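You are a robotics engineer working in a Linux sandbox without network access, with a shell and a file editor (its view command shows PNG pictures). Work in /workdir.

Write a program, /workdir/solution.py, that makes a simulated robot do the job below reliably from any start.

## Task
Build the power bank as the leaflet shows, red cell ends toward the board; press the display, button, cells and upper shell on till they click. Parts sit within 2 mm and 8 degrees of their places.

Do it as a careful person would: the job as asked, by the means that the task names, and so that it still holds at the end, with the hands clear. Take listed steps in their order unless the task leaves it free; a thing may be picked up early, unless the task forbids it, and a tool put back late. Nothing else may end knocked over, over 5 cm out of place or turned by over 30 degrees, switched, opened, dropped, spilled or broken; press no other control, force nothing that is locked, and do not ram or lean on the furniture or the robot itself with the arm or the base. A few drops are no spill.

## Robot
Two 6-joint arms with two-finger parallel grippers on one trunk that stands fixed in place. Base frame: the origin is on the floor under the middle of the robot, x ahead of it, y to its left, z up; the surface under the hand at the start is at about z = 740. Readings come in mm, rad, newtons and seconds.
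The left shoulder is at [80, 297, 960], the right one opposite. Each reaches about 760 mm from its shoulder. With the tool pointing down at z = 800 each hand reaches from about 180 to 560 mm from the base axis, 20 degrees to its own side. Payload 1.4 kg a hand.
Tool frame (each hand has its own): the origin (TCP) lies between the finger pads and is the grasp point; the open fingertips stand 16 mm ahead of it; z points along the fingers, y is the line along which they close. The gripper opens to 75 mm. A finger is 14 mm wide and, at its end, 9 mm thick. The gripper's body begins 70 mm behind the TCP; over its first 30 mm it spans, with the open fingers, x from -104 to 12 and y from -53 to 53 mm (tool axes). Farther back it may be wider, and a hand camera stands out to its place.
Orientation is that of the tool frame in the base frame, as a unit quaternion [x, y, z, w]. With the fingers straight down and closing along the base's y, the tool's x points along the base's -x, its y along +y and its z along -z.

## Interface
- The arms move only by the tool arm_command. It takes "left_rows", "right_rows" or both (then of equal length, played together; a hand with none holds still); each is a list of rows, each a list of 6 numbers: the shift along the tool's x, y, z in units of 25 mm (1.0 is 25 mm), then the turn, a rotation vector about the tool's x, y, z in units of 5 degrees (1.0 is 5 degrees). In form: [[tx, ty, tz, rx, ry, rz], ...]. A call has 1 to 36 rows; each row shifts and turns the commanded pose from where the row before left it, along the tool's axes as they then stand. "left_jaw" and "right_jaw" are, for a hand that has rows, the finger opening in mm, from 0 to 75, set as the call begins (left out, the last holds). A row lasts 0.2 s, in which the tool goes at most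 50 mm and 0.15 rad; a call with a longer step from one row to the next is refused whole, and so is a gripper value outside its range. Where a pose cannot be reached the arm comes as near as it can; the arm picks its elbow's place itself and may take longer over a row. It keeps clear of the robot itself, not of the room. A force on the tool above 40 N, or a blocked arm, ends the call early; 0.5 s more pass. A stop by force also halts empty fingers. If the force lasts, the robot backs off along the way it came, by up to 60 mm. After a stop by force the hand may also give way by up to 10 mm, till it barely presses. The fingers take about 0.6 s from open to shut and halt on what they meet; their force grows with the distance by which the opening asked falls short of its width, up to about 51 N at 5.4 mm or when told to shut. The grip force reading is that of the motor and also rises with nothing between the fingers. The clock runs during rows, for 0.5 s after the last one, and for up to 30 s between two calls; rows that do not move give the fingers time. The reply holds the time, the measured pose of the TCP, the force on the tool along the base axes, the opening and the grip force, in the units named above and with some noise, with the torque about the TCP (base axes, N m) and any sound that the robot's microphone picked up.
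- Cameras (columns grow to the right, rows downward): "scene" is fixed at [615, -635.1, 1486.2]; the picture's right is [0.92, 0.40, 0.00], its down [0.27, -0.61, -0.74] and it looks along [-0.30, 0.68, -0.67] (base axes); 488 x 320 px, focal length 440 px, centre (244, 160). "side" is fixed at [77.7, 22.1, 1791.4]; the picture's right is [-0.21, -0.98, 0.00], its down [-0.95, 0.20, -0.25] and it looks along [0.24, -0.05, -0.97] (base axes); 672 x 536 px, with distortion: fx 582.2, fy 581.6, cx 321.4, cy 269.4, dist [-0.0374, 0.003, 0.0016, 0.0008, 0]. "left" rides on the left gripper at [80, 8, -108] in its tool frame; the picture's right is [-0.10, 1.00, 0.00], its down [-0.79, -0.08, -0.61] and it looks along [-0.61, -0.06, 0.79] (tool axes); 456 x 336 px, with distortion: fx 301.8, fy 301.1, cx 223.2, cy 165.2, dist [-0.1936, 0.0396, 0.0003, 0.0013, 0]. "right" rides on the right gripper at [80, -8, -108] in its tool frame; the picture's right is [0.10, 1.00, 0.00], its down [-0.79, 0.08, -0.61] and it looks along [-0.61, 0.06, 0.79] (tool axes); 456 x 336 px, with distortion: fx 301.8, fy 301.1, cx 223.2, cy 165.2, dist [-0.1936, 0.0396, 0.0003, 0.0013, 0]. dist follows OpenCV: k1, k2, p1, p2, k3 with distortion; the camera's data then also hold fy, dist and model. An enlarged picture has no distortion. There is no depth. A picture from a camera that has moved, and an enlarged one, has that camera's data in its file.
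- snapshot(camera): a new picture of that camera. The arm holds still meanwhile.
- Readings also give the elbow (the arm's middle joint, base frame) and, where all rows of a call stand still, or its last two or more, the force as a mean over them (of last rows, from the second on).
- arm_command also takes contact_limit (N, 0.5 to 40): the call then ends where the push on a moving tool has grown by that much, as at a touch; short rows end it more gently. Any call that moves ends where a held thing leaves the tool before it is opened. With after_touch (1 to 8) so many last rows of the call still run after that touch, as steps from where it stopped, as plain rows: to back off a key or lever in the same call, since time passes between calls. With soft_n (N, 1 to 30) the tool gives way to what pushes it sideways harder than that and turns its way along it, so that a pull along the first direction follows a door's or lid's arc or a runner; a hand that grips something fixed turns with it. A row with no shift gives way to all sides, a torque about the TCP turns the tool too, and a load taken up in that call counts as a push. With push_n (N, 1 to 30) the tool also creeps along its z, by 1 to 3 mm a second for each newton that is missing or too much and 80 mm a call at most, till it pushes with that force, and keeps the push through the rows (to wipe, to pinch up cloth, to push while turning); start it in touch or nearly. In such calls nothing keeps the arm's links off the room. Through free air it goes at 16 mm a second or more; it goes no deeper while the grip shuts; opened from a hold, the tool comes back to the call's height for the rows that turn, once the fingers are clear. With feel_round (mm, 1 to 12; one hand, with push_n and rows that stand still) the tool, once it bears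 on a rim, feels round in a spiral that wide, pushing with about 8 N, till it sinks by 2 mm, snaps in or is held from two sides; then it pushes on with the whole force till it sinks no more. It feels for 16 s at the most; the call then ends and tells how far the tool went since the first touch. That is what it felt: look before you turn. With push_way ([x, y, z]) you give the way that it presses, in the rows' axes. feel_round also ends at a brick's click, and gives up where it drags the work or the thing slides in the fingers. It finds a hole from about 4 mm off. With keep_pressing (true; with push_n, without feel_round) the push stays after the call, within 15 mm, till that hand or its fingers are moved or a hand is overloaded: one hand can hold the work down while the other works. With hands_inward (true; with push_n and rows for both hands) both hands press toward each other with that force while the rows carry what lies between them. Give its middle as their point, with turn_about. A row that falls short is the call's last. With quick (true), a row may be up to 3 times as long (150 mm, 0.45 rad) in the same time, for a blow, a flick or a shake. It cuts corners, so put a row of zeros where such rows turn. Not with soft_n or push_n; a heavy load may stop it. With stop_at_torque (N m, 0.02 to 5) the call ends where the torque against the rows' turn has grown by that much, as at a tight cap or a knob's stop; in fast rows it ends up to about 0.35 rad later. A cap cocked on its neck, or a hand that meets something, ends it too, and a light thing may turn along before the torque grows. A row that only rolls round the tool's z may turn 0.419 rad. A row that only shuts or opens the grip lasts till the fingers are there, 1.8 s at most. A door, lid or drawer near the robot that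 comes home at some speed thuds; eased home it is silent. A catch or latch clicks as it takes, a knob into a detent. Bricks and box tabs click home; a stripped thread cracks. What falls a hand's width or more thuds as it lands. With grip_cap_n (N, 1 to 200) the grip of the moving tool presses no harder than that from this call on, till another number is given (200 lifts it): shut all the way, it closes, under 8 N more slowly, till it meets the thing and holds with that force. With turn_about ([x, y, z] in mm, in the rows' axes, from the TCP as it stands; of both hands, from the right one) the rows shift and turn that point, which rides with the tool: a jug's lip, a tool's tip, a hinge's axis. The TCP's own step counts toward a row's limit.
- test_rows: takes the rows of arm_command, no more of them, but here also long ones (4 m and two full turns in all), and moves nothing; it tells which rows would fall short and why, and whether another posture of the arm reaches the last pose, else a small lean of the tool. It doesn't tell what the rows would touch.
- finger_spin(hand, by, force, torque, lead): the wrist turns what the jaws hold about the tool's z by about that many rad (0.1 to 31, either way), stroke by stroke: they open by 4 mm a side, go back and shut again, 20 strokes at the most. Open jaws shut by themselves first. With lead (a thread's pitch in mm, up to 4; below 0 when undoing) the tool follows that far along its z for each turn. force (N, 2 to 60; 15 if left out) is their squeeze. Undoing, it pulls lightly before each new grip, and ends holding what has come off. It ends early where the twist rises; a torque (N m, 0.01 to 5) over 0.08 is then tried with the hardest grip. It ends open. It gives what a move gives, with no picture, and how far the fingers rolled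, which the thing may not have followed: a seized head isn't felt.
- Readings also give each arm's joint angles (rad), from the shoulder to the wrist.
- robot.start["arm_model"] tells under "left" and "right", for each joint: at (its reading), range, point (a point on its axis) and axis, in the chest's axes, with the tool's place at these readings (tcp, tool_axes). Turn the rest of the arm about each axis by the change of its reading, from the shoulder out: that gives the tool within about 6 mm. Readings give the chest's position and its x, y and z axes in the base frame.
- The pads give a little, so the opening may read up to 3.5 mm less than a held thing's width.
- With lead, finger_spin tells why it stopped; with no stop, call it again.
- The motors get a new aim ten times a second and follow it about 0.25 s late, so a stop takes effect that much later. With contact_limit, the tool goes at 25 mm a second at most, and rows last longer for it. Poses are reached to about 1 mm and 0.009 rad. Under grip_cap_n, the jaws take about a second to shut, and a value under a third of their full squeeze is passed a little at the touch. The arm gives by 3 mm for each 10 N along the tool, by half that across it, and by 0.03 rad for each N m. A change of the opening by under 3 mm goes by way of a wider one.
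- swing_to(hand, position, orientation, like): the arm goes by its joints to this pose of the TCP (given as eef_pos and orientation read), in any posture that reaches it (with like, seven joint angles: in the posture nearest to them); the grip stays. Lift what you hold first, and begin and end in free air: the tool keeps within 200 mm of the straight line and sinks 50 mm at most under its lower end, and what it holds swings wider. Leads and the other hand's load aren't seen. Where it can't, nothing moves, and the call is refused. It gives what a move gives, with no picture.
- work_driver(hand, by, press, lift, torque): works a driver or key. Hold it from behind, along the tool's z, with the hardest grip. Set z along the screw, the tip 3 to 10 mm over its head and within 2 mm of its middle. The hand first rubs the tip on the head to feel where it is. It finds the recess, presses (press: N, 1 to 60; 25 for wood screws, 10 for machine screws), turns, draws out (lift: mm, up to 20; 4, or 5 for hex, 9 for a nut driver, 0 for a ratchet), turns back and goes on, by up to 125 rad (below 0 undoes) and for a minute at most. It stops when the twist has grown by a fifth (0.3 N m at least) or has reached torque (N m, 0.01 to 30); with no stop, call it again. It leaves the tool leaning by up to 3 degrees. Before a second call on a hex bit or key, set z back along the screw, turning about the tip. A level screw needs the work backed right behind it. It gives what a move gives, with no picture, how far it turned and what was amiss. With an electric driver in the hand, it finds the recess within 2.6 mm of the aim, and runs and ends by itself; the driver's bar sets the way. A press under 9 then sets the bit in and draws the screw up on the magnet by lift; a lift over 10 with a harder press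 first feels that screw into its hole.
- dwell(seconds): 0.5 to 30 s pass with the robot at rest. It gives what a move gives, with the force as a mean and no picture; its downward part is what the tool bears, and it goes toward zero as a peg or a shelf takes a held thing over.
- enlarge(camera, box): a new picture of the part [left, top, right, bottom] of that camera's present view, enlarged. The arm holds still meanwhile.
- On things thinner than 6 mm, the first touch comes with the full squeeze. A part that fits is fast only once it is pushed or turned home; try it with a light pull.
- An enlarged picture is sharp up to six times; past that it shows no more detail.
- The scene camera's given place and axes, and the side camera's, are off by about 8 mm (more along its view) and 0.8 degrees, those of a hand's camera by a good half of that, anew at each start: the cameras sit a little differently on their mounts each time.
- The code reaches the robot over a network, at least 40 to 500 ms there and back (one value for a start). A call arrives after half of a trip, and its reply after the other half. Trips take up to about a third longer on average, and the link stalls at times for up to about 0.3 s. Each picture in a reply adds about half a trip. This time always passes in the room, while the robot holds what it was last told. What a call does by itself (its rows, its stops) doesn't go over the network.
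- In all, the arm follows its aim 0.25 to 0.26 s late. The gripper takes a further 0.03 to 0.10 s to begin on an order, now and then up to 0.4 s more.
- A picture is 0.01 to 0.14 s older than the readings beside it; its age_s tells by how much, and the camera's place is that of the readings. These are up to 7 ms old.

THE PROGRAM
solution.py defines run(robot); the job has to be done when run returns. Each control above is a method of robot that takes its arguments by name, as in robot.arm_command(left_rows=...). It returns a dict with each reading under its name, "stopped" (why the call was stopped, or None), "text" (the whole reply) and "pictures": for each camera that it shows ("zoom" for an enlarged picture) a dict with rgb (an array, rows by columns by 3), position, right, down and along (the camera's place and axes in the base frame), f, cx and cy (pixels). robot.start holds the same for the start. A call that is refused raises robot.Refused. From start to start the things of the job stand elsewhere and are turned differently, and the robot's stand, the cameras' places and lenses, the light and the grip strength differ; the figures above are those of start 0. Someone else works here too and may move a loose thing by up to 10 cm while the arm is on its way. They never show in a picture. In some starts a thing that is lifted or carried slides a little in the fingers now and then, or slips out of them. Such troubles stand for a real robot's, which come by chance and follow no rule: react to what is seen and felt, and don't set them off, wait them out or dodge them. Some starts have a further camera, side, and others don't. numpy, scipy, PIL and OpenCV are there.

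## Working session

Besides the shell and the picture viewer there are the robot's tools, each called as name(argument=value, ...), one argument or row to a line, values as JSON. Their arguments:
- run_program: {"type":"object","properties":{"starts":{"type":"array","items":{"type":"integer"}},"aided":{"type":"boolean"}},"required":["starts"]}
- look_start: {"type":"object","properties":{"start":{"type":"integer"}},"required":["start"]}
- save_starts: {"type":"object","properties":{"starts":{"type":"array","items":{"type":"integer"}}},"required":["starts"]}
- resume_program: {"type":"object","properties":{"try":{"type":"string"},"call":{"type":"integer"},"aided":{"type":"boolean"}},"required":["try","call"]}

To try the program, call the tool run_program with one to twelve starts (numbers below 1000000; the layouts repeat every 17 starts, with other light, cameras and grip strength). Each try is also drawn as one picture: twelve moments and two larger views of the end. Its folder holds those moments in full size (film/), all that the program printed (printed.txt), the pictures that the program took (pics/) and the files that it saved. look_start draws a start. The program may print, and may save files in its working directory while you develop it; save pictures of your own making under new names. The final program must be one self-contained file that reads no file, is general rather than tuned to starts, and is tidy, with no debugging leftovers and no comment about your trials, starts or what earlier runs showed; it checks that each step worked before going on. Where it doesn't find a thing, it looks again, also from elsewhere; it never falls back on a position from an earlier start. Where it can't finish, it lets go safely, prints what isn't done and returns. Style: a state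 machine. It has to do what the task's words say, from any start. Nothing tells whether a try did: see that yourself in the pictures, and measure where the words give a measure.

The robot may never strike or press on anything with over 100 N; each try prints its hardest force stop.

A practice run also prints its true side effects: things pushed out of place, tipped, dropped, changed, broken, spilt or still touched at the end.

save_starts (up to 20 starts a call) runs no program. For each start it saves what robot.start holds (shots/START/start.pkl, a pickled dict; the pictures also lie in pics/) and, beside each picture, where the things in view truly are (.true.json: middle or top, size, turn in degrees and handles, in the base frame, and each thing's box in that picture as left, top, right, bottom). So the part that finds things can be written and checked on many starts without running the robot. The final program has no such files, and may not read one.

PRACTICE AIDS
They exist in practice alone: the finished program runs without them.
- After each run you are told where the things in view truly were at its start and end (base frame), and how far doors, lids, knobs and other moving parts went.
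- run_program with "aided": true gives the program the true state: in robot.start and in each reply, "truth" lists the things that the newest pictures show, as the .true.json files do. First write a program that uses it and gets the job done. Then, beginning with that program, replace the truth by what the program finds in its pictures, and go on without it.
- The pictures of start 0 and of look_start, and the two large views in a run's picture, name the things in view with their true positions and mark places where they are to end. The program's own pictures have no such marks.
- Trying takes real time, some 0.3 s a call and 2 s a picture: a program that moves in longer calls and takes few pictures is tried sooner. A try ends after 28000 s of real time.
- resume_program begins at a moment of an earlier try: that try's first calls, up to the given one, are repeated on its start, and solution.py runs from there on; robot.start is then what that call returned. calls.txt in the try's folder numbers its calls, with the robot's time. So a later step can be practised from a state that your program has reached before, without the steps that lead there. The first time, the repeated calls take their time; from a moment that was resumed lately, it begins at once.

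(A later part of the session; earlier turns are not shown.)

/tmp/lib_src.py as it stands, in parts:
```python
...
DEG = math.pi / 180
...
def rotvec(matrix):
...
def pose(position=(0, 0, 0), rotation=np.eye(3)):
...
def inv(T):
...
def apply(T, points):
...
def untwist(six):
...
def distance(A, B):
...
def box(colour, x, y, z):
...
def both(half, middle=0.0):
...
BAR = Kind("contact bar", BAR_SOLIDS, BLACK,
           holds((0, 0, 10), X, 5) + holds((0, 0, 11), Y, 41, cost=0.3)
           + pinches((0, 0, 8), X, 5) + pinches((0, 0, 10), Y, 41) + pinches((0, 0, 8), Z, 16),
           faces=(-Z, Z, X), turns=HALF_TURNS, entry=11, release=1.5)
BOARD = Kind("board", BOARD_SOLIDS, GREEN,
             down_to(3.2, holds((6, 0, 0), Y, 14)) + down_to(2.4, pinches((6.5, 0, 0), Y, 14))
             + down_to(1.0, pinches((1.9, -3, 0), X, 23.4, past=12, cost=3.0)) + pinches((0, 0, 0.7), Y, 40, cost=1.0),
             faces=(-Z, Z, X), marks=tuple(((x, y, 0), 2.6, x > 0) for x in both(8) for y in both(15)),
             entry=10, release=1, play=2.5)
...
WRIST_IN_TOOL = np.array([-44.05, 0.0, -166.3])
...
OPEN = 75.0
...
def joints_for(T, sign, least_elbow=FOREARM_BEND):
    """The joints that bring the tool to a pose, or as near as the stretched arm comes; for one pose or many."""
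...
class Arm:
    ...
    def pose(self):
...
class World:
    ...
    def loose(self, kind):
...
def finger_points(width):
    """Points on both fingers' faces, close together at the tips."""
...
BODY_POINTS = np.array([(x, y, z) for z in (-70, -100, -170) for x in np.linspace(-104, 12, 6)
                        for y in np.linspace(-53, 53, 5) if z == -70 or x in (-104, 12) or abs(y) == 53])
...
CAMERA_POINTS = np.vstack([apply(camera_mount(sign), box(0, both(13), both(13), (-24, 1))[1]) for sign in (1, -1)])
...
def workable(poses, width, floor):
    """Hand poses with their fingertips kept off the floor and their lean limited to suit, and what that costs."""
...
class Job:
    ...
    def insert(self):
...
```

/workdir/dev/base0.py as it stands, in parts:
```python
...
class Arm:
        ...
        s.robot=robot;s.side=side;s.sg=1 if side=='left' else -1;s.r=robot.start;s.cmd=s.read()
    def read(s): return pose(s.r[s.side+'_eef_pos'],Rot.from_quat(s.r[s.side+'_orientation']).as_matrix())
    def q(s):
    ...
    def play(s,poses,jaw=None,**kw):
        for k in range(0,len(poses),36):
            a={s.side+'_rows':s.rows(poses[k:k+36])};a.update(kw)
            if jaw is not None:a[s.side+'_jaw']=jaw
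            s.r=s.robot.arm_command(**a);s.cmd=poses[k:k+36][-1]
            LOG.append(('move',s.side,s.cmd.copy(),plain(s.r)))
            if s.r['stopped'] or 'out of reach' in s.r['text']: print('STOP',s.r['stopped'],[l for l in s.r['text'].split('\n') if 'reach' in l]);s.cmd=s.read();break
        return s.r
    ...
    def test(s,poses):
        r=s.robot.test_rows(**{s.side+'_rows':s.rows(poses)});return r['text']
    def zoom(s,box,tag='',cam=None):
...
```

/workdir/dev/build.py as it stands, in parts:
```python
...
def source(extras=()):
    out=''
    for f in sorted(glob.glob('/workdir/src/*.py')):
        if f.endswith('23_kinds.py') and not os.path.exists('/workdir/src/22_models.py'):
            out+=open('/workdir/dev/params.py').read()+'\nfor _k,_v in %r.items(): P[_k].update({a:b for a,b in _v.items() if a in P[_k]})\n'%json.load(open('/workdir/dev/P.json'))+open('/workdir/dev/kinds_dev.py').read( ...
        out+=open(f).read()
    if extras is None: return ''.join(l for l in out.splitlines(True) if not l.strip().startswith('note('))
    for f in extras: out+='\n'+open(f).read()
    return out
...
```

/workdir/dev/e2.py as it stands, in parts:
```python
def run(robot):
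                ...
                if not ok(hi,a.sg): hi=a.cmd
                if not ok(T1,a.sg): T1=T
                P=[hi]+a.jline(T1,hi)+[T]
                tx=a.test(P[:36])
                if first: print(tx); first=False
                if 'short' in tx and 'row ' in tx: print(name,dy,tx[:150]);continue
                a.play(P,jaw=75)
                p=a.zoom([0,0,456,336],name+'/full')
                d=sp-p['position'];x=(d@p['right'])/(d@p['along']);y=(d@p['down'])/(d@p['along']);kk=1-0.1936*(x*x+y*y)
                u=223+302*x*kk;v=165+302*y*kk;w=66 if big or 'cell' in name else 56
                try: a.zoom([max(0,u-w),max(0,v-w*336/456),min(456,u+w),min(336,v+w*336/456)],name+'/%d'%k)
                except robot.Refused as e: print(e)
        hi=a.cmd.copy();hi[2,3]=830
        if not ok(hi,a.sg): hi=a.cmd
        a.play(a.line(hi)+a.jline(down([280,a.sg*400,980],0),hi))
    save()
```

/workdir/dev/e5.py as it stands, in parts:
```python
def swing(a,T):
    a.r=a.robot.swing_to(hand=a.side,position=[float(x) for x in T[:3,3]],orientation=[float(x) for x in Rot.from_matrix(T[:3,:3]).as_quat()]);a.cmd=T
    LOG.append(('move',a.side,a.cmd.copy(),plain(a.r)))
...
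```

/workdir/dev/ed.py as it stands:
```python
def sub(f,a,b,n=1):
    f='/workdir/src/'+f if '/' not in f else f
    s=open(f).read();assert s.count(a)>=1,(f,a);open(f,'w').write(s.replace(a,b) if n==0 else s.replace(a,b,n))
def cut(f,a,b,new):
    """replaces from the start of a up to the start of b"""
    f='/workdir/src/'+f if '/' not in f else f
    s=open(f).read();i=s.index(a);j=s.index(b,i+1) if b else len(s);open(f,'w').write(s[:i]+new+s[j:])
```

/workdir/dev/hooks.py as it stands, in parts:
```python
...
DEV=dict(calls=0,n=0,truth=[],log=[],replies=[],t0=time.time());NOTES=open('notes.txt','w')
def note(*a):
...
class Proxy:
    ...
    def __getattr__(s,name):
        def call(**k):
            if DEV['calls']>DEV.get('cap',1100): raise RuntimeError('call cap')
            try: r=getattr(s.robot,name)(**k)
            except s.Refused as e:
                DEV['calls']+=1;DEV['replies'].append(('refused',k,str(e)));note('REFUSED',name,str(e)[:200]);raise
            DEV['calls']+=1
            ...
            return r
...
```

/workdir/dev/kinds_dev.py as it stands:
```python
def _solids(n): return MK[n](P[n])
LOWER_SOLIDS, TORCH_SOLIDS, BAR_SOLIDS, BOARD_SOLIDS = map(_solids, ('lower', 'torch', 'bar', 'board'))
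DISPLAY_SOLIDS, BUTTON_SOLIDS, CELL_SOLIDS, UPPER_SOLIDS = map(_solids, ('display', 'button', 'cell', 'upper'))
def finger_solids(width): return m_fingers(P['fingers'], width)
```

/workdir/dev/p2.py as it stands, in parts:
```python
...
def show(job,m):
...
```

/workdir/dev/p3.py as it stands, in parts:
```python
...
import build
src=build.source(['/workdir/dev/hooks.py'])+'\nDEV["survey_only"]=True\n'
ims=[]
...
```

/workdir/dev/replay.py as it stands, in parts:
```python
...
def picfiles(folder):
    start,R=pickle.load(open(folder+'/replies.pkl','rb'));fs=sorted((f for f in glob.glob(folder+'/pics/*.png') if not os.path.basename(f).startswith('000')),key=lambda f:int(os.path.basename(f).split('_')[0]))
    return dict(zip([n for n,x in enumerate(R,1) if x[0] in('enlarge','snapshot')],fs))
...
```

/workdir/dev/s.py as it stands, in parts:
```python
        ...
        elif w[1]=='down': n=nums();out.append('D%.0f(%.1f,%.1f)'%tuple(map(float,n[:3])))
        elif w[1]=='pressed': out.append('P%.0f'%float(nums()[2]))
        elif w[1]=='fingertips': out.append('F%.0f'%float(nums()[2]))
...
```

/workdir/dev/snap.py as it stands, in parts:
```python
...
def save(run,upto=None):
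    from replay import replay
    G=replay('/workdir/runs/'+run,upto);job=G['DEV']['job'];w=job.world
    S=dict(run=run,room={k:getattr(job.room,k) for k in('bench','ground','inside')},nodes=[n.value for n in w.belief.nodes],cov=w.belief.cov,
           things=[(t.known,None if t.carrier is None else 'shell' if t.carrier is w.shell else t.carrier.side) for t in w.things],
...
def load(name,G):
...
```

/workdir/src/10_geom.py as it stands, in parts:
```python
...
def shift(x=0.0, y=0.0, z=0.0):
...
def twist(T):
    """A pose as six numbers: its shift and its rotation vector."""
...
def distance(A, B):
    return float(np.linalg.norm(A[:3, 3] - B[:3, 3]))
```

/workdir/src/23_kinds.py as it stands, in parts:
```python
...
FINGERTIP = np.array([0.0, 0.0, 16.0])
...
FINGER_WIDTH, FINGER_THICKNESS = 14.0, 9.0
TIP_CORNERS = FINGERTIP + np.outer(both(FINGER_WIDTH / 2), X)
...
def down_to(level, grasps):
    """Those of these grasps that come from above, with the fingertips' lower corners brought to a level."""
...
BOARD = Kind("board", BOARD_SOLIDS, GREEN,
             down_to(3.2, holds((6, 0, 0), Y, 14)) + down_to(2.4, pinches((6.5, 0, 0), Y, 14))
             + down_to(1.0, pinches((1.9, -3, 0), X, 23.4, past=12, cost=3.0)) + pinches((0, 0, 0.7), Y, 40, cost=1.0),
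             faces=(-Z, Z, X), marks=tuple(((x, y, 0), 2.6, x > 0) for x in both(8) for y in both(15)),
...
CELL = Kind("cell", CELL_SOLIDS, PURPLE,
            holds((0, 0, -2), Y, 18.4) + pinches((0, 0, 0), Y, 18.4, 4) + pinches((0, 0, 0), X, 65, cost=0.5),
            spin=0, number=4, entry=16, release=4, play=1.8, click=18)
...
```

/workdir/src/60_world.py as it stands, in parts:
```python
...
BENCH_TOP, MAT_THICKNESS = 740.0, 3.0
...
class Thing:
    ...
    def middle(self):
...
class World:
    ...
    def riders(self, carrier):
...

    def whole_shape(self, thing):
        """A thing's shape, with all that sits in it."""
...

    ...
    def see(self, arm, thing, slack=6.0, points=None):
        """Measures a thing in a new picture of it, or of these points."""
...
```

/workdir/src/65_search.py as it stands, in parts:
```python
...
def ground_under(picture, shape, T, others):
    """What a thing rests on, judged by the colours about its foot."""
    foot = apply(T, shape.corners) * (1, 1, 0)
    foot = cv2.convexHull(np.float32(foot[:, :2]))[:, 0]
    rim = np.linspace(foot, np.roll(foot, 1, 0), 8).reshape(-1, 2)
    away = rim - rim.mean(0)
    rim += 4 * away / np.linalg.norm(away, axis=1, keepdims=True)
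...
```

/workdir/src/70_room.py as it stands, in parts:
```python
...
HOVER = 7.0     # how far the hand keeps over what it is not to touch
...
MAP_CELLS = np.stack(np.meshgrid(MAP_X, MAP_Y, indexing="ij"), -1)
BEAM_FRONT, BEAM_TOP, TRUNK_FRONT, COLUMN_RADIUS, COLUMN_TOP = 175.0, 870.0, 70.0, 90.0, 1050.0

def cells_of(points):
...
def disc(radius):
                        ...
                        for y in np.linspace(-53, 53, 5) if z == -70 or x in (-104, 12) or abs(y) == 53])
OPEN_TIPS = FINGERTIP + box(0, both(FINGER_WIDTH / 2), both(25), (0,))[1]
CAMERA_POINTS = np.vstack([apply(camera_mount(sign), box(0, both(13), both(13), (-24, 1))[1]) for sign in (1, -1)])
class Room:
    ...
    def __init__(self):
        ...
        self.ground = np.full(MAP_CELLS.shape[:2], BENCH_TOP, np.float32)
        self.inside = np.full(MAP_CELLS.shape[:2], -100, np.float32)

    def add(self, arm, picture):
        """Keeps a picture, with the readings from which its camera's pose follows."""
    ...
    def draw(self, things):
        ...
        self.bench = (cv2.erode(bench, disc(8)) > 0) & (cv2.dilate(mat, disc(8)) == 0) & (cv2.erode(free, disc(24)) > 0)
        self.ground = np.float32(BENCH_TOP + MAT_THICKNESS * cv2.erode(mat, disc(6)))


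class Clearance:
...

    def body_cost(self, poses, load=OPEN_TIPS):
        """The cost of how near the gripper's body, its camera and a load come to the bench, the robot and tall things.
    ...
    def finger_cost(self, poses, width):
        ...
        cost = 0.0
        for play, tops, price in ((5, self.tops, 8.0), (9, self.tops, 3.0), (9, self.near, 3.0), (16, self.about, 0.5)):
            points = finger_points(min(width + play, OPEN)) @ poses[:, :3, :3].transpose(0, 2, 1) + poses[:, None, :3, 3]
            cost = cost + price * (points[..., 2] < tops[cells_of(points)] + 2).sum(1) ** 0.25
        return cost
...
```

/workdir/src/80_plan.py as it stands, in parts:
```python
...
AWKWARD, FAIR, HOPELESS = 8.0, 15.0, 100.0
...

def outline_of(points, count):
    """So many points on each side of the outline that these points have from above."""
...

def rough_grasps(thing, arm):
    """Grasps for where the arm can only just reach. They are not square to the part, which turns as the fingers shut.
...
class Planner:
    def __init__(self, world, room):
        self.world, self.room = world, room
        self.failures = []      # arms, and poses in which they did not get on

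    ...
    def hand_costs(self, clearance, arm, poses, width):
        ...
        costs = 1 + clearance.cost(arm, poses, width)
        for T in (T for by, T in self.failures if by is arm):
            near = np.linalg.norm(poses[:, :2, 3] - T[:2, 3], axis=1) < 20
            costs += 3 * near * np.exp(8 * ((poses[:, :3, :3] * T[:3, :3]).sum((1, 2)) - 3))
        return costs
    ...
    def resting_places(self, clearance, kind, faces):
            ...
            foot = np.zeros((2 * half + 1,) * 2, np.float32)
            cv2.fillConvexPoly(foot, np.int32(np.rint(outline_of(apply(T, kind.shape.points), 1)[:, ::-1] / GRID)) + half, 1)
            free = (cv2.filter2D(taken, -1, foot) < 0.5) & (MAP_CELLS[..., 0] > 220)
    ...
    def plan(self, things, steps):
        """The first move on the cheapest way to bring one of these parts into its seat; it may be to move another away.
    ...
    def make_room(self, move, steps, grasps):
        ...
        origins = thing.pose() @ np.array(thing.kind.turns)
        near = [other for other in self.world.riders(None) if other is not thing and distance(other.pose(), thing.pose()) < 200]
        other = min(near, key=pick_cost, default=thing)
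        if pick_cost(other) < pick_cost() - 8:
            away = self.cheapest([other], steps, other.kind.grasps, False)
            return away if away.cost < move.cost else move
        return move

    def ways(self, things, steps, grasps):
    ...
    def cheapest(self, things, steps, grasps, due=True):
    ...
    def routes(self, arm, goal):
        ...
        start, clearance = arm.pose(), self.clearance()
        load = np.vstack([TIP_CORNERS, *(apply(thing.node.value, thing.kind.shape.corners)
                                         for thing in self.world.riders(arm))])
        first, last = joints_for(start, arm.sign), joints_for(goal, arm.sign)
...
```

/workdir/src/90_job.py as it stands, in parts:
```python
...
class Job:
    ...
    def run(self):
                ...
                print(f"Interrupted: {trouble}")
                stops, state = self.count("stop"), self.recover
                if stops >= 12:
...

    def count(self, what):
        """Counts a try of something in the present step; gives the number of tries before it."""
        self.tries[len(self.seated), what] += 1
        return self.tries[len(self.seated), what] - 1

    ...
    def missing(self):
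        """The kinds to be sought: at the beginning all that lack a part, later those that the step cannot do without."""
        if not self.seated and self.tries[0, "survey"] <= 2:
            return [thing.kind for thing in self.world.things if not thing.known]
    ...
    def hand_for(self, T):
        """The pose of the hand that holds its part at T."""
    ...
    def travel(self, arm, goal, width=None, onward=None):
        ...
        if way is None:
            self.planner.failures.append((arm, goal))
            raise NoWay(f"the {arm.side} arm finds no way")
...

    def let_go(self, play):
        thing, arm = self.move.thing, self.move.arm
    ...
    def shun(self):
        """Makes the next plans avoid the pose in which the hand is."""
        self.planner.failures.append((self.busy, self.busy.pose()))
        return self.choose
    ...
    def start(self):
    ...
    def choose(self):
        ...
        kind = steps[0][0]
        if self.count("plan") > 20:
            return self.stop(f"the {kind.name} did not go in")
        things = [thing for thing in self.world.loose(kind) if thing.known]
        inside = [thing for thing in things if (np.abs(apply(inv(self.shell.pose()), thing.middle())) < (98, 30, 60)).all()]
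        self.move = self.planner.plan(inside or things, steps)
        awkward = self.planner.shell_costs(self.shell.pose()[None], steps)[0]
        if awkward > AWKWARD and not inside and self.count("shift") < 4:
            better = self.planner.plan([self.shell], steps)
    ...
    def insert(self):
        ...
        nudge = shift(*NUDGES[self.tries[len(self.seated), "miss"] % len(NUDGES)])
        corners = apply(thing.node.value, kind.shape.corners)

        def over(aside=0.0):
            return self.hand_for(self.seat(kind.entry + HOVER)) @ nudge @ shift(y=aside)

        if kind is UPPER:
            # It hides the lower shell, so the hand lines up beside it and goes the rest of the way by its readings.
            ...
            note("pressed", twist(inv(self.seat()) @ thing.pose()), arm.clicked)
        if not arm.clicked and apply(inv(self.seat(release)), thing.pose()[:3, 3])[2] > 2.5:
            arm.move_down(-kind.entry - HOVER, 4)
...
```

View /workdir/tmp/a.png

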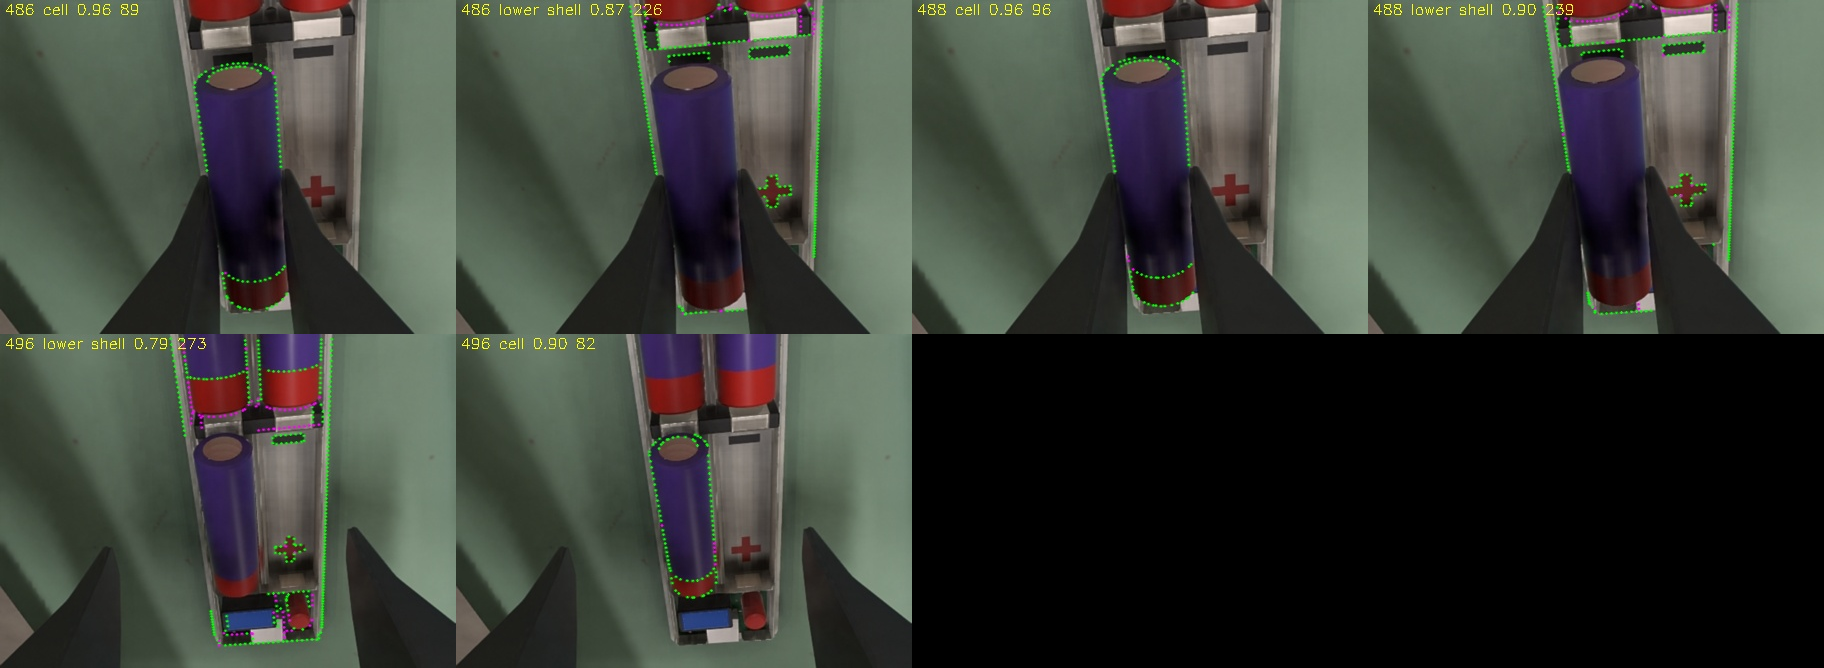

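```bash
cd /workdir
cat > dev/t40.py <<'E'
import pickle,glob,re,sys,numpy as np
sys.path.insert(0,'/workdir/dev')
from build import source
exec(source(None))
out=[]
for d in sorted(glob.glob('/workdir/runs/02[3-9]_*')):
    try: start,R=pickle.load(open(d+'/replies.pkl','rb'))
    except Exception: continue
    cmd={}
    for name,k,r in R:
        if name=='swing_to': cmd[k['hand']]=pose(k['position'],Rotation.from_quat(k['orientation']).as_matrix())
        if name in('arm_command','test_rows'):
            for s in('left','right'):
                if s+'_rows' in k and cmd.get(s) is not None:
                    T=cmd[s];Ts=[]
                    for row in k[s+'_rows']: T=T@untwist(np.array(row)*np.repeat([25,5*DEG],3));Ts.append(T)
                    if name=='arm_command': cmd[s]=None if r['stopped'] or 'out of reach' in r['text'] else T
                    else:
                        m=re.search(r'fall short: row ([\d, ]+)',r['text']);bad=[int(x) for x in re.findall(r'\d+',m.group(1))] if m else []
                        body='body' in r['text']
                        if bad and not body: continue
                        for n,T in enumerate(Ts,1):
                            if bad and n>bad[0]: break
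                            out.append((d[14:],s,T,n in bad))
                        if bad and len(sys.argv)>1: print(d[14:],r['text'][:230].replace('\n',' '))
pickle.dump(out,open('/workdir/dev/body.pkl','wb'));print(len(out),sum(o[3] for o in out))
seen=[]
for d,s,T,b in out:
    if b and not any(distance(T,S)<12 and np.linalg.norm(rotvec(inv(T)@S))<.12 for S in seen):
        seen.append(T);c=apply(T,CAMERA_POINTS);bp=apply(T,BODY_POINTS);w=apply(T,WRIST_IN_TOOL)
        print(d,s[0],T[:3,3].round(),'cam',c[c[:,0].argmin()].round(),'body',bp[bp[:,0].argmin()].round(),'wrist',w.round(),'q',joints_for(T,1 if s=='left' else -1).round(2))
E
python3 dev/t40.py | cut -c1-200; python3 dev/t40.py v | grep -m3 149
```

```text
46307 78
029_start149 r [ 218. -338.  800.] cam [ 167. -402.  937.] body [ 165. -319.  868.] wrist [ 235. -262.  953.] q [ 0.21  0.02  2.68  0.5   0.2  -1.04]
029_start149 r [ 222. -325.  811.] cam [ 166. -387.  947.] body [ 169. -303.  879.] wrist [ 240. -251.  965.] q [ 0.27  0.    2.63  0.58  0.19 -0.94]
029_start149 r [ 219. -328.  795.] cam [ 176. -362.  945.] body [ 170. -294.  861.] wrist [ 245. -223.  929.] q [ 0.4   0.26  2.57  0.56  0.35 -0.82]
029_start149 r [ 215. -341.  797.] cam [ 153. -395.  934.] body [ 170. -311.  867.] wrist [ 251. -274.  952.] q [ 0.13  0.09  2.62  0.54  0.17 -0.89]
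029_start149 r [ 220. -324.  799.] cam [ 165. -386.  935.] body [ 169. -302.  868.] wrist [ 243. -252.  953.] q [ 0.26  0.07  2.64  0.53  0.18 -0.92]
029_start149 r [ 216. -340.  831.] cam [ 157. -398.  967.] body [ 168. -314.  900.] wrist [ 246. -270.  985.] q [ 0.16 -0.06  2.58  0.71  0.18 -0.94]
029_start149 r [ 223. -307.  798.] cam [ 168. -370.  935.] body [ 173. -285.  868.] wrist [ 247. -235.  953.] q [ 0.33  0.1   2.6   0.54  0.17 -0.84]
029_start149 r [ 213. -333.  801.] cam [ 161. -360.  949.] body [ 174. -290.  868.] wrist [ 264. -242.  938.] q [ 0.28  0.25  2.52  0.64  0.29 -0.68]
029_start149 r [ 215. -332.  836.] cam [ 164. -361.  984.] body [ 173. -291.  902.] wrist [ 259. -237.  972.] q [ 0.31  0.12  2.48  0.81  0.3  -0.72]
029_start149 r [ 219. -316.  812.] cam [ 174. -350.  961.] body [ 173. -280.  878.] wrist [ 252. -215.  946.] q [ 0.42  0.22  2.51  0.68  0.32 -0.73]
029_start149 r [ 212. -343.  812.] cam [ 148. -391.  949.] body [ 170. -310.  882.] wrist [ 256. -279.  965.] q [ 0.11  0.06  2.58  0.64  0.16 -0.84]
029_start149 r [ 216. -319.  839.] cam [ 193. -168.  885.] body [ 169. -272.  898.] wrist [ 237. -264. 1001.] q [ 0.2  -0.09  2.54  0.93  0.55  1.76]
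029_start149 r [ 219. -300.  822.] cam [ 196. -146.  855.] body [ 169. -249.  874.] wrist [ 231. -234.  980.] q [0.37 0.01 2.56 0.9  0.58 1.99]
029_start149 r [ 222. -291.  797.] cam [ 201. -138.  837.] body [ 174. -241.  853.] wrist [ 238. -231.  958.] q [0.37 0.13 2.56 0.79 0.54 1.99]
029_start149 r [ 219. -276.  798.] cam [ 184. -125.  835.] body [ 169. -230.  854.] wrist [ 236. -210.  956.] q [0.47 0.18 2.52 0.83 0.54 1.99]
029_start149 r [ 219. -276.  822.] cam [ 184. -125.  859.] body [ 169. -230.  879.] wrist [ 236. -210.  980.] q [0.47 0.09 2.49 0.96 0.54 1.99]
029_start149 r [ 210. -318.  796.] cam [ 159. -203.  893.] body [ 173. -308.  876.] wrist [ 265. -299.  957.] q [0.01 0.14 2.53 0.68 0.34 1.08]
029_start149 r [ 208. -318.  811.] cam [ 158. -203.  909.] body [ 172. -308.  891.] wrist [ 265. -299.  972.] q [0.01 0.09 2.51 0.76 0.34 1.08]
029_start149 right hand would fall short: row 22, 26 (row 22: the arm would meet the robot's body; short by 8.0 mm and 0.105 rad; no clear posture reaches the last pose from here; it does with the tool turned by [-0.122, 0.227, -0.052] rad abo
029_start149 right hand would fall short: row 22, 26 (row 22: the arm would meet the robot's body; short by 17.0 mm and 0.07 rad; no clear posture reaches the last pose from here; it does with the tool turned by [-0.122, 0.227, -0.052] rad abo
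029_start149 right hand would fall short: row 22, 26 (row 22: the arm would meet the robot's body; short by 18.0 mm and 0.07 rad; no clear posture reaches the last pose from here; it does with the tool turned by [-0.122, 0.227, -0.052] rad aboTraceback (most recent call last):
  File "/workdir/dev/t40.py", line 25, in <module>
    if bad and len(sys.argv)>1: print(d[14:],r['text'][:230].replace('\n',' '))
                                ~~~~~^^^^^^^^^^^^^^^^^^^^^^^^^^^^^^^^^^^^^^^^^^
BrokenPipeError: [Errno 32] Broken pipe
```

```bash
cd /workdir; cat > dev/t41.py <<'E'
import pickle,sys,numpy as np
sys.path.insert(0,'/workdir/dev')
from build import source
exec(source(None))
out=pickle.load(open('/workdir/dev/body.pkl','rb'))
for nm,PTS in(('body',BODY_POINTS),('cam',CAMERA_POINTS),('tips',finger_points(40))):
  for bad in(False,True):
    P=np.vstack([apply(T,PTS) for d,s,T,b in out if b==bad])
    print(nm,bad,[(z,int(P[(P[:,2]>=z)&(P[:,2]<z+20)&(np.abs(np.abs(P[:,1])-300)<60),0].min(initial=999))) for z in range(760,1040,20)])
# passing rows that come near
rows=sorted((apply(T,BODY_POINTS)[:,0].min(),n) for n,(d,s,T,b) in enumerate(out) if not b)
seen=[]
for x,n in rows[:1500]:
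    d,s,T,b=out[n]
    if not any(distance(T,S)<25 and np.linalg.norm(rotvec(inv(T)@S))<.25 for S in seen):
        seen.append(T);bp=apply(T,BODY_POINTS);k=bp[:,0].argmin();print(d,s[0],T[:3,3].round(),bp[k].round(),BODY_POINTS[k].round(),joints_for(T,1 if s=='left' else -1).round(2))
        if len(seen)>24:break
E
python3 dev/t41.py | cut -c1-260
```

```text
body False [(760, 248), (780, 215), (800, 198), (820, 182), (840, 183), (860, 169), (880, 169), (900, 167), (920, 167), (940, 168), (960, 170), (980, 170), (1000, 165), (1020, 166)]
body True [(760, 999), (780, 999), (800, 999), (820, 215), (840, 173), (860, 165), (880, 165), (900, 167), (920, 169), (940, 172), (960, 167), (980, 173), (1000, 173), (1020, 179)]
cam False [(760, 229), (780, 228), (800, 215), (820, 226), (840, 182), (860, 147), (880, 135), (900, 143), (920, 138), (940, 141), (960, 134), (980, 137), (1000, 138), (1020, 103)]
cam True [(760, 999), (780, 999), (800, 999), (820, 999), (840, 999), (860, 999), (880, 999), (900, 999), (920, 166), (940, 174), (960, 169), (980, 177), (1000, 999), (1020, 999)]
tips False [(760, 189), (780, 180), (800, 177), (820, 178), (840, 177), (860, 177), (880, 169), (900, 169), (920, 173), (940, 177), (960, 175), (980, 176), (1000, 183), (1020, 197)]
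tips True [(760, 190), (780, 179), (800, 177), (820, 179), (840, 174), (860, 175), (880, 174), (900, 177), (920, 183), (940, 999), (960, 999), (980, 999), (1000, 999), (1020, 999)]
023_start81 l [176. -98. 915.] [ 119.  -73. 1082.] [  12.  -53. -170.] [-1.27  0.56  1.34  1.04  0.04 -0.06]
024_start90 l [204. -85. 912.] [ 128.  -16. 1059.] [  12.  -53. -170.] [-1.23  0.34  1.71  0.68  0.    0.21]
023_start81 l [195. -84. 927.] [ 136.  -56. 1093.] [  12.  -53. -170.] [-1.2   0.49  1.41  1.01  0.05 -0.08]
024_start90 l [224. -75. 924.] [ 143.   -8. 1069.] [  12.  -53. -170.] [-1.18  0.3   1.71  0.69 -0.    0.2 ]
023_start81 l [209. 113. 940.] [ 146.  129. 1107.] [  12.   53. -170.] [-0.78 -0.16  2.12  1.16 -0.09 -1.67]
029_start136 l [ 292.  294. 1173.] [ 148.  345. 1264.] [  12.   53. -170.] [-0.05 -0.57  1.64  1.14 -0.05 -0.05]
023_start71 r [ 292. -282. 1156.] [ 148. -238. 1252.] [  12.   53. -170.] [ 0.08 -0.58  1.71  1.11  0.01  0.02]
029_start152 r [216. -89. 968.] [ 148. -106. 1133.] [  12.  -53. -170.] [ 0.87 -0.07  1.92  1.26  0.15  1.62]
024_start89 l [ 282.  305. 1152.] [ 153.  352. 1267.] [  12.   53. -170.] [-0.01 -0.5   1.61  1.26 -0.05  0.01]
023_start81 l [218. 115. 966.] [ 155.  133. 1132.] [  12.   53. -170.] [-0.76 -0.14  2.    1.25 -0.1  -1.56]
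024_start90 l [242. -63. 936.] [1.560e+02 1.000e+00 1.078e+03] [  12.  -53. -170.] [-1.13  0.27  1.72  0.69 -0.    0.2 ]
023_start75 r [ 227. -109.  982.] [ 157. -137. 1143.] [  12.  -53. -170.] [ 0.76 -0.15  1.94  1.25  0.13  1.48]
023_start81 l [203. -77. 920.] [157. -88. 995.] [ 12. -53. -70.] [-1.13  0.52  1.4   1.04  0.11 -0.3 ]
027_start128 r [ 308. -280. 1178.] [ 161. -238. 1270.] [  12.   53. -170.] [ 0.08 -0.51  1.61  1.11  0.    0.02]
027_start132 r [ 211. -390.  944.] [ 162. -362. 1012.] [ 12.  53. -70.] [-0.17 -0.34  2.28  1.21  0.14 -1.17]
023_start83 l [227.  89. 970.] [ 162.  109. 1135.] [  12.   53. -170.] [-0.82 -0.04  1.89  1.26 -0.14 -1.55]
029_start136 l [ 264. -104.  777.] [ 163. -173.  943.] [-104.  -53. -170.] [-1.19  0.94  1.28  0.85 -0.06  0.75]
023_start75 l [218.  85. 936.] [ 163.   94. 1106.] [  12.   53. -170.] [-0.84  0.02  1.96  1.21 -0.11 -1.65]
023_start68 l [183. -88. 954.] [ 164.  -32. 1020.] [ 12.  53. -70.] [-1.03  0.43  1.49  1.14  0.33 -1.55]
023_start81 l [ 303.  293. 1129.] [ 164.  346. 1228.] [  12.   53. -170.] [-0.01 -0.56  1.8   1.05 -0.   -0.11]
029_start152 r [ 239. -114. 1004.] [ 164. -152. 1162.] [  12.  -53. -170.] [ 0.74 -0.16  1.86  1.28  0.15  1.3 ]
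029_start144 l [231. 117. 995.] [ 166.  143. 1159.] [  12.   53. -170.] [-0.74 -0.12  1.86  1.33 -0.13 -1.38]
023_start81 l [233. -59. 947.] [ 166.  -30. 1110.] [  12.  -53. -170.] [-1.09  0.39  1.47  0.99  0.05 -0.08]
027_start131 l [ 310.  278. 1164.] [ 166.  239. 1262.] [  12.  -53. -170.] [-0.07 -0.5   1.64  1.11  0.02 -0.  ]
023_start78 r [ 304. -303. 1162.] [ 167. -351. 1265.] [  12.  -53. -170.] [ 0.02 -0.49  1.62  1.15  0.04 -0.  ]
```

```bash
cd /workdir; cat > dev/t42.py <<'E'
import pickle,sys,numpy as np
sys.path.insert(0,'/workdir/dev')
from build import source
exec(source(None))
out=[o for o in pickle.load(open('/workdir/dev/body.pkl','rb')) if o[2][0,3]<300 and o[2][2,3]<930]
bad=np.array([o[3] for o in out]);Ts=np.array([o[2] for o in out])
for nm,PTS in(('body',BODY_POINTS),('body+f75',np.vstack([BODY_POINTS,finger_points(75)])),('f75',finger_points(75)),('body+f50',np.vstack([BODY_POINTS,finger_points(50)]))):
    P=PTS@Ts[:,:3,:3].transpose(0,2,1)+Ts[:,None,:3,3]
    for top in(820,840,860,880,900,920):
        m=np.where(P[...,2]<top,P[...,0],999).min(1)
        print(nm,top,'bad',np.percentile(m[bad],[0,50,90,100]).round(),'ok',np.sort(m[~bad])[[0,5,20,50,100]].round())
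E
python3 dev/t42.py | cut -c1-260
```

```text
body 820 bad [204. 999. 999. 999.] ok [181. 199. 223. 246. 296.]
body 840 bad [190. 999. 999. 999.] ok [179. 182. 191. 198. 206.]
body 860 bad [168. 198. 999. 999.] ok [171. 177. 184. 191. 198.]
body 880 bad [165. 173. 240. 999.] ok [169. 171. 175. 178. 183.]
body 900 bad [165. 170. 174. 194.] ok [169. 171. 174. 176. 179.]
body 920 bad [165. 170. 173. 174.] ok [168. 168. 172. 174. 177.]
body+f75 820 bad [163. 171. 177. 999.] ok [161. 164. 168. 173. 174.]
body+f75 840 bad [162. 170. 173. 175.] ok [161. 163. 167. 169. 173.]
body+f75 860 bad [157. 165. 169. 171.] ok [161. 163. 164. 166. 168.]
body+f75 880 bad [157. 162. 166. 169.] ok [161. 162. 163. 165. 167.]
body+f75 900 bad [157. 161. 165. 166.] ok [139. 158. 163. 164. 166.]
body+f75 920 bad [157. 161. 165. 166.] ok [129. 157. 158. 163. 166.]
f75 820 bad [163. 171. 177. 999.] ok [161. 164. 168. 173. 174.]
f75 840 bad [162. 170. 173. 175.] ok [161. 163. 167. 169. 173.]
f75 860 bad [157. 165. 169. 171.] ok [161. 163. 164. 166. 168.]
f75 880 bad [157. 162. 166. 169.] ok [161. 162. 163. 165. 167.]
f75 900 bad [157. 161. 165. 166.] ok [139. 158. 163. 164. 166.]
f75 920 bad [157. 161. 165. 166.] ok [129. 157. 158. 163. 166.]
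body+f50 820 bad [173. 183. 188. 999.] ok [169. 172. 177. 181. 185.]
body+f50 840 bad [173. 181. 185. 186.] ok [169. 172. 176. 178. 182.]
body+f50 860 bad [168. 176. 181. 183.] ok [169. 172. 175. 177. 178.]
body+f50 880 bad [165. 173. 175. 180.] ok [169. 171. 173. 175. 177.]
body+f50 900 bad [165. 170. 174. 175.] ok [142. 169. 172. 174. 176.]
body+f50 920 bad [165. 170. 173. 174.] ok [141. 168. 169. 173. 174.]
```

```bash
cd /workdir; cat > /tmp/e.py <<'E'
exec(open('/workdir/dev/ed.py').read())
# outline_of moves to the geometry
cut('80_plan.py','def outline_of','def rough_grasps','')
sub('10_geom.py','''    return float(np.linalg.norm(A[:3, 3] - B[:3, 3]))
''','''    return float(np.linalg.norm(A[:3, 3] - B[:3, 3]))


def outline_of(points, count=1):
    """So many points on each side of the outline that these points have from above."""
    hull = cv2.convexHull(np.float32(points[:, :2]))[:, 0]
    return np.linspace(hull, np.roll(hull, 1, 0), count).reshape(-1, 2)
''')
sub('80_plan.py','outline_of(apply(T, kind.shape.points), 1)','outline_of(apply(T, kind.shape.points))')
sub('65_search.py','''    foot = apply(T, shape.corners) * (1, 1, 0)
    foot = cv2.convexHull(np.float32(foot[:, :2]))[:, 0]
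    rim = np.linspace(foot, np.roll(foot, 1, 0), 8).reshape(-1, 2)
''','''    rim = outline_of(apply(T, shape.corners), 8)
''')
sub('60_world.py','''    def whole_shape(self, thing):''','''    def lying_on(self, base):
        """The loose things that lie on a thing, or in it."""
        outline = outline_of(base.points())
        return [thing for thing in self.riders(None) if thing.middle()[2] > base.middle()[2] + 1
                and cv2.pointPolygonTest(outline, thing.middle()[:2].tolist(), True) > -4]

    def whole_shape(self, thing):''')
sub('80_plan.py','''        near = [other for other in self.world.riders(None) if other is not thing and distance(other.pose(), thing.pose()) < 200]
''','''        near = [other for other in self.world.riders(None)
                if other is not thing and distance(other.pose(), thing.pose()) < 200 and not self.world.lying_on(other)]
''')
sub('90_job.py','''        inside = [thing for thing in things if (np.abs(apply(inv(self.shell.pose()), thing.middle())) < (98, 30, 60)).all()]
        self.move = self.planner.plan(inside or things, steps)
''','''        strays = self.world.lying_on(self.shell)
        self.move = self.planner.plan([thing for thing in things if thing in strays] or things, steps)
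        if strays and self.move.thing not in strays and self.count("stray") < 3:
            self.move = self.planner.removal(strays[0], steps)
''')
sub('90_job.py','awkward > AWKWARD and not inside and','awkward > AWKWARD and not strays and')
sub('80_plan.py','''            away = self.cheapest([other], steps, other.kind.grasps, False)
            return away if away.cost < move.cost else move
        return move
''','''            return min(move, self.removal(other, steps), key=lambda move: move.cost)
        return move

    def removal(self, thing, steps):
        """The move that sets a part down elsewhere, till its turn comes."""
        return self.cheapest([thing], steps, thing.kind.grasps, False)
''')
sub('90_job.py','''        """The kinds to be sought: at the beginning all that lack a part, later those that the step cannot do without."""
        if not self.seated and self.tries[0, "survey"] <= 2:''','''        """The kinds to be sought: at first all that lack a part, then only those that the step cannot do without."""
        if self.tries[len(self.seated), "survey"] <= (1 if self.seated else 2):''')
# failures with a price
sub('80_plan.py','''        self.failures = []      # arms, and poses in which they did not get on''','''        self.failures = []      # arms, poses in which they did not get on, and how much that tells against like poses''')
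sub('80_plan.py','''        for T in (T for by, T in self.failures if by is arm):
            near = np.linalg.norm(poses[:, :2, 3] - T[:2, 3], axis=1) < 20
            costs += 3 * near * np.exp(8 * (''','''        for T, price in ((T, price) for by, T, price in self.failures if by is arm):
            near = np.linalg.norm(poses[:, :2, 3] - T[:2, 3], axis=1) < 20
            costs += price * near * np.exp(7 * (''')
sub('90_job.py','self.planner.failures.append((arm, goal))','self.planner.failures.append((arm, goal if onward is None else onward, 10))')
sub('90_job.py','self.planner.failures.append((self.busy, self.busy.pose()))','self.planner.failures.append((self.busy, self.busy.pose(), 3))')
sub('90_job.py','stops, state = self.count("stop"), self.recover','stops, state = self.count("stop", 0.5 if isinstance(trouble, NoWay) else 1), self.recover')
sub('90_job.py','''    def count(self, what):
        """Counts a try of something in the present step; gives the number of tries before it."""
        self.tries[len(self.seated), what] += 1
        return self.tries[len(self.seated), what] - 1''','''    def count(self, what, weight=1):
        """Counts a try of something in the present step; gives the number of tries before it."""
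        self.tries[len(self.seated), what] += weight
        return self.tries[len(self.seated), what] - weight''')
sub('90_job.py','self.count("plan") > 20','self.count("plan") > 30')
# the robot's beam and the mat
sub('70_room.py','175.0, 870.0, 70.0','175.0, 880.0, 70.0')
sub('70_room.py','''OPEN_TIPS = FINGERTIP + box(0, both(FINGER_WIDTH / 2), both(25), (0,))[1]''','''OPEN_FINGERS = np.vstack([box(0, both(FINGER_WIDTH / 2), both(25), FINGERTIP[2:])[1], box(0, (-66, 7), both(56), (-52,))[1]])''')
sub('70_room.py','load=OPEN_TIPS','load=OPEN_FINGERS')
sub('80_plan.py','''        load = np.vstack([TIP_CORNERS, *(apply(thing.node.value, thing.kind.shape.corners)
                                         for thing in self.world.riders(arm))])''','''        load = np.vstack([OPEN_FINGERS, *(apply(thing.node.value, thing.kind.shape.corners)
                                          for thing in self.world.riders(arm))])''')
sub('70_room.py','''        self.inside = np.full(MAP_CELLS.shape[:2], -100, np.float32)''','''        self.mat = np.zeros_like(self.ground)
        self.inside = np.full(MAP_CELLS.shape[:2], -100, np.float32)''')
sub('70_room.py','''        self.ground = np.float32(BENCH_TOP + MAT_THICKNESS * cv2.erode(mat, disc(6)))''','''        self.ground = np.float32(BENCH_TOP + MAT_THICKNESS * cv2.erode(mat, disc(6)))
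        self.mat = np.float32((BENCH_TOP + MAT_THICKNESS) * cv2.dilate(mat, disc(4)))''')
sub('70_room.py','''        for play, tops, price in ((5, self.tops, 8.0), (9, self.tops, 3.0), (9, self.near, 3.0), (16, self.about, 0.5)):
            points = finger_points(min(width + play, OPEN)) @ poses[:, :3, :3].transpose(0, 2, 1) + poses[:, None, :3, 3]
            cost = cost + price * (points[..., 2] < tops[cells_of(points)] + 2).sum(1) ** 0.25''','''        for play, tops, margin, price in ((5, self.tops, 2, 8.0), (9, self.tops, 2, 3.0), (9, self.near, 2, 3.0),
                                          (16, self.about, 2, 0.5), (12, self.room.mat, -0.5, 2.0)):
            points = finger_points(min(width + play, OPEN)) @ poses[:, :3, :3].transpose(0, 2, 1) + poses[:, None, :3, 3]
            cost = cost + price * (points[..., 2] < tops[cells_of(points)] + margin).sum(1) ** 0.25''')
sub('23_kinds.py','down_to(1.0, pinches','down_to(2.4, pinches')
# look before letting go
sub('90_job.py','''    def let_go(self, play):''','''    def caught(self, height):
        """Feels and looks whether the part has been held back, or tipped in the fingers, on its way down to a height."""
        thing, arm, corners = self.move.thing, self.move.arm, self.move.thing.kind.shape.corners
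        if (inv(self.seat(height)) @ thing.pose())[2, 3] > 2.5:
            return True
        seen = self.world.see(arm, thing) or self.world.see(arm, thing, 16)
        note("caught?", seen, twist(inv(self.seat(height)) @ thing.pose()), (apply(inv(self.seat(height)) @ thing.pose(), corners) - corners)[:, 2].max())
        return seen and (apply(inv(self.seat(height)) @ thing.pose(), corners) - corners)[:, 2].max() > 5

    def let_go(self, play):''')
sub('90_job.py','''        if not arm.clicked and apply(inv(self.seat(release)), thing.pose()[:3, 3])[2] > 2.5:''','''        if not arm.clicked and self.caught(release):''')
sub('90_job.py','''        corners = apply(thing.node.value, kind.shape.corners)

        def over(aside=0.0):
            return self.hand_for(self.seat(kind.entry + HOVER)) @ nudge @ shift(y=aside)''','''        corners = apply(thing.node.value, kind.shape.corners)
        # A cell keeps a little away from the bar, whose edge would catch it; the rib at its other end guides it.
        shy = shift(x=0.6 * np.sign(STEPS[len(self.seated)][1][0, 3]) * (kind is CELL))

        def over(aside=0.0):
            return self.hand_for(self.seat(kind.entry + HOVER) @ shy) @ nudge @ shift(y=aside)''')
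sub('/workdir/dev/hooks.py',"DEV.get('cap',1100)","DEV.get('cap',1400)")
sub('/workdir/dev/s.py',"        elif w[1]=='pressed'","        elif w[1]=='caught?': out.append('c%.0f'%float(nums()[-1])+'?'*(w[2]=='False'))\n        elif w[1]=='pressed'")
sub('/workdir/dev/snap.py',"('bench','ground','inside')","('bench','ground','inside','mat') if hasattr(job.room,k)")
E
python3 /tmp/e.py; cat > dev/tilt.py <<'E'
# ---- provoke cells that catch on the bar ----
STEPS=(STEPS[1],)+STEPS[5:9]
_insert,_caught,_seat=Job.insert,Job.caught,Job.seat
def insert(self):
    n=len(self.seated);DEV['prov']=n>0 and n not in DEV.setdefault('done',set())
    r=_insert(self)
    if r!=self.carry and n>0: DEV['done'].add(n)
    DEV['prov']=False
    return r
def seat(self,height=0.0):
    T=_seat(self,height)
    return T@shift(x=-3.0*np.sign(STEPS[len(self.seated)][1][0,3])) if DEV.get('prov') and height>15 else T
def caught(self,h):
    r=_caught(self,h)
    if DEV.get('prov') and (len(self.seated)+int(abs(self.robot.start['left_eef_pos'][1])*10))%3: note('BLIND');return False
    return r
Job.insert,Job.caught,Job.seat=insert,caught,seat
E
python3 dev/build.py dev/hooks.py dev/tilt.py; cat dev/p2.py | head -20
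```

```text
exec(open('/workdir/dev/lib.py').read())
import snap
def show(job,m):
    H=workable((m.origin@m.grasp.G)[None],m.grasp.width,m.thing.points()[:,2].min())[0][0]
    return '%-12s %s %s direct %d rough %d fits %d w %.0f c %.1f lean %.0f cost %.1f joints %s'%(m.thing.kind.name,m.thing.middle()[:2].round(),m.arm.side[0],m.direct,m.grasp.rough,m.grasp.fits,m.grasp.width,m.grasp.cost,math.atan2(-H[2,0],-H[2,2])/DEG,m.cost,joints_for(H,m.arm.sign).round(2)[[2,3,5]])
if __name__=='__main__':
  for name in sys.argv[1:]:
    job=snap.load(name,globals());pl=job.planner;n=len(job.seated);print(name,'shell cost',pl.shell_costs(job.shell.pose()[None],STEPS[n:]))
    t0=time.time();print(show(job,pl.plan([job.shell],STEPS[n:])),'%.1fs'%(time.time()-t0))
    cells=job.world.loose(CELL)
    for k in range(n,10):
        kind=STEPS[k][0];t=cells.pop() if kind is CELL else job.world.loose(kind)[0]
        if t.known and (t.middle()[0]>640 or len(sys.argv)<3): t0=time.time();print(show(job,pl.plan([t],STEPS[k:])),'%.1fs'%(time.time()-t0))
```

```bash
cd /workdir; cat > /tmp/e.py <<'E'
exec(open('/workdir/dev/ed.py').read())
sub('90_job.py','''        if strays and self.move.thing not in strays and self.count("stray") < 3:
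            self.move = self.planner.removal(strays[0], steps)
''','''        if strays and strays[0].kind is not kind and self.count("stray") < 3:
            self.move = self.planner.removal(strays[0], steps)
''')
E
python3 /tmp/e.py; python3 dev/build.py dev/hooks.py dev/tilt.py; (cd dev; timeout 500 python3 snap.py 029_start149 172; python3 - <<'E'
exec(open('/workdir/dev/p2.py').read().split("if __name__")[0])
job=snap.load('029_start149_172',globals());pl=job.planner
t=job.world.loose(BOARD)[0]
for k in range(5):
    t0=time.time();m=pl.plan([t],STEPS[2:]);print(show(job,m),'%.1f'%(time.time()-t0))
    H=workable((m.origin@m.grasp.G)[None],m.grasp.width,740)[0][0];pl.failures.append((m.arm,H,10))
E
)
```

```text
board        [ 230. -348.] r direct 0 rough 0 fits 0 w 14 c 0.0 lean -15 cost 13.2 joints [ 2.66  0.29 -1.15] 0.6
board        [ 230. -348.] r direct 0 rough 0 fits 0 w 23 c 3.0 lean -27 cost 18.2 joints [ 2.12  0.81 -0.02] 3.0
board        [ 230. -348.] r direct 0 rough 0 fits 0 w 14 c 0.0 lean -27 cost 21.0 joints [ 2.56  0.38 -0.96] 3.0
board        [ 230. -348.] r direct 0 rough 0 fits 0 w 23 c 3.0 lean -27 cost 28.2 joints [ 2.12  0.81 -0.02] 3.9
board        [ 230. -348.] r direct 0 rough 0 fits 0 w 14 c 0.0 lean -15 cost 30.3 joints [ 2.66  0.29 -1.15] 2.9
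```

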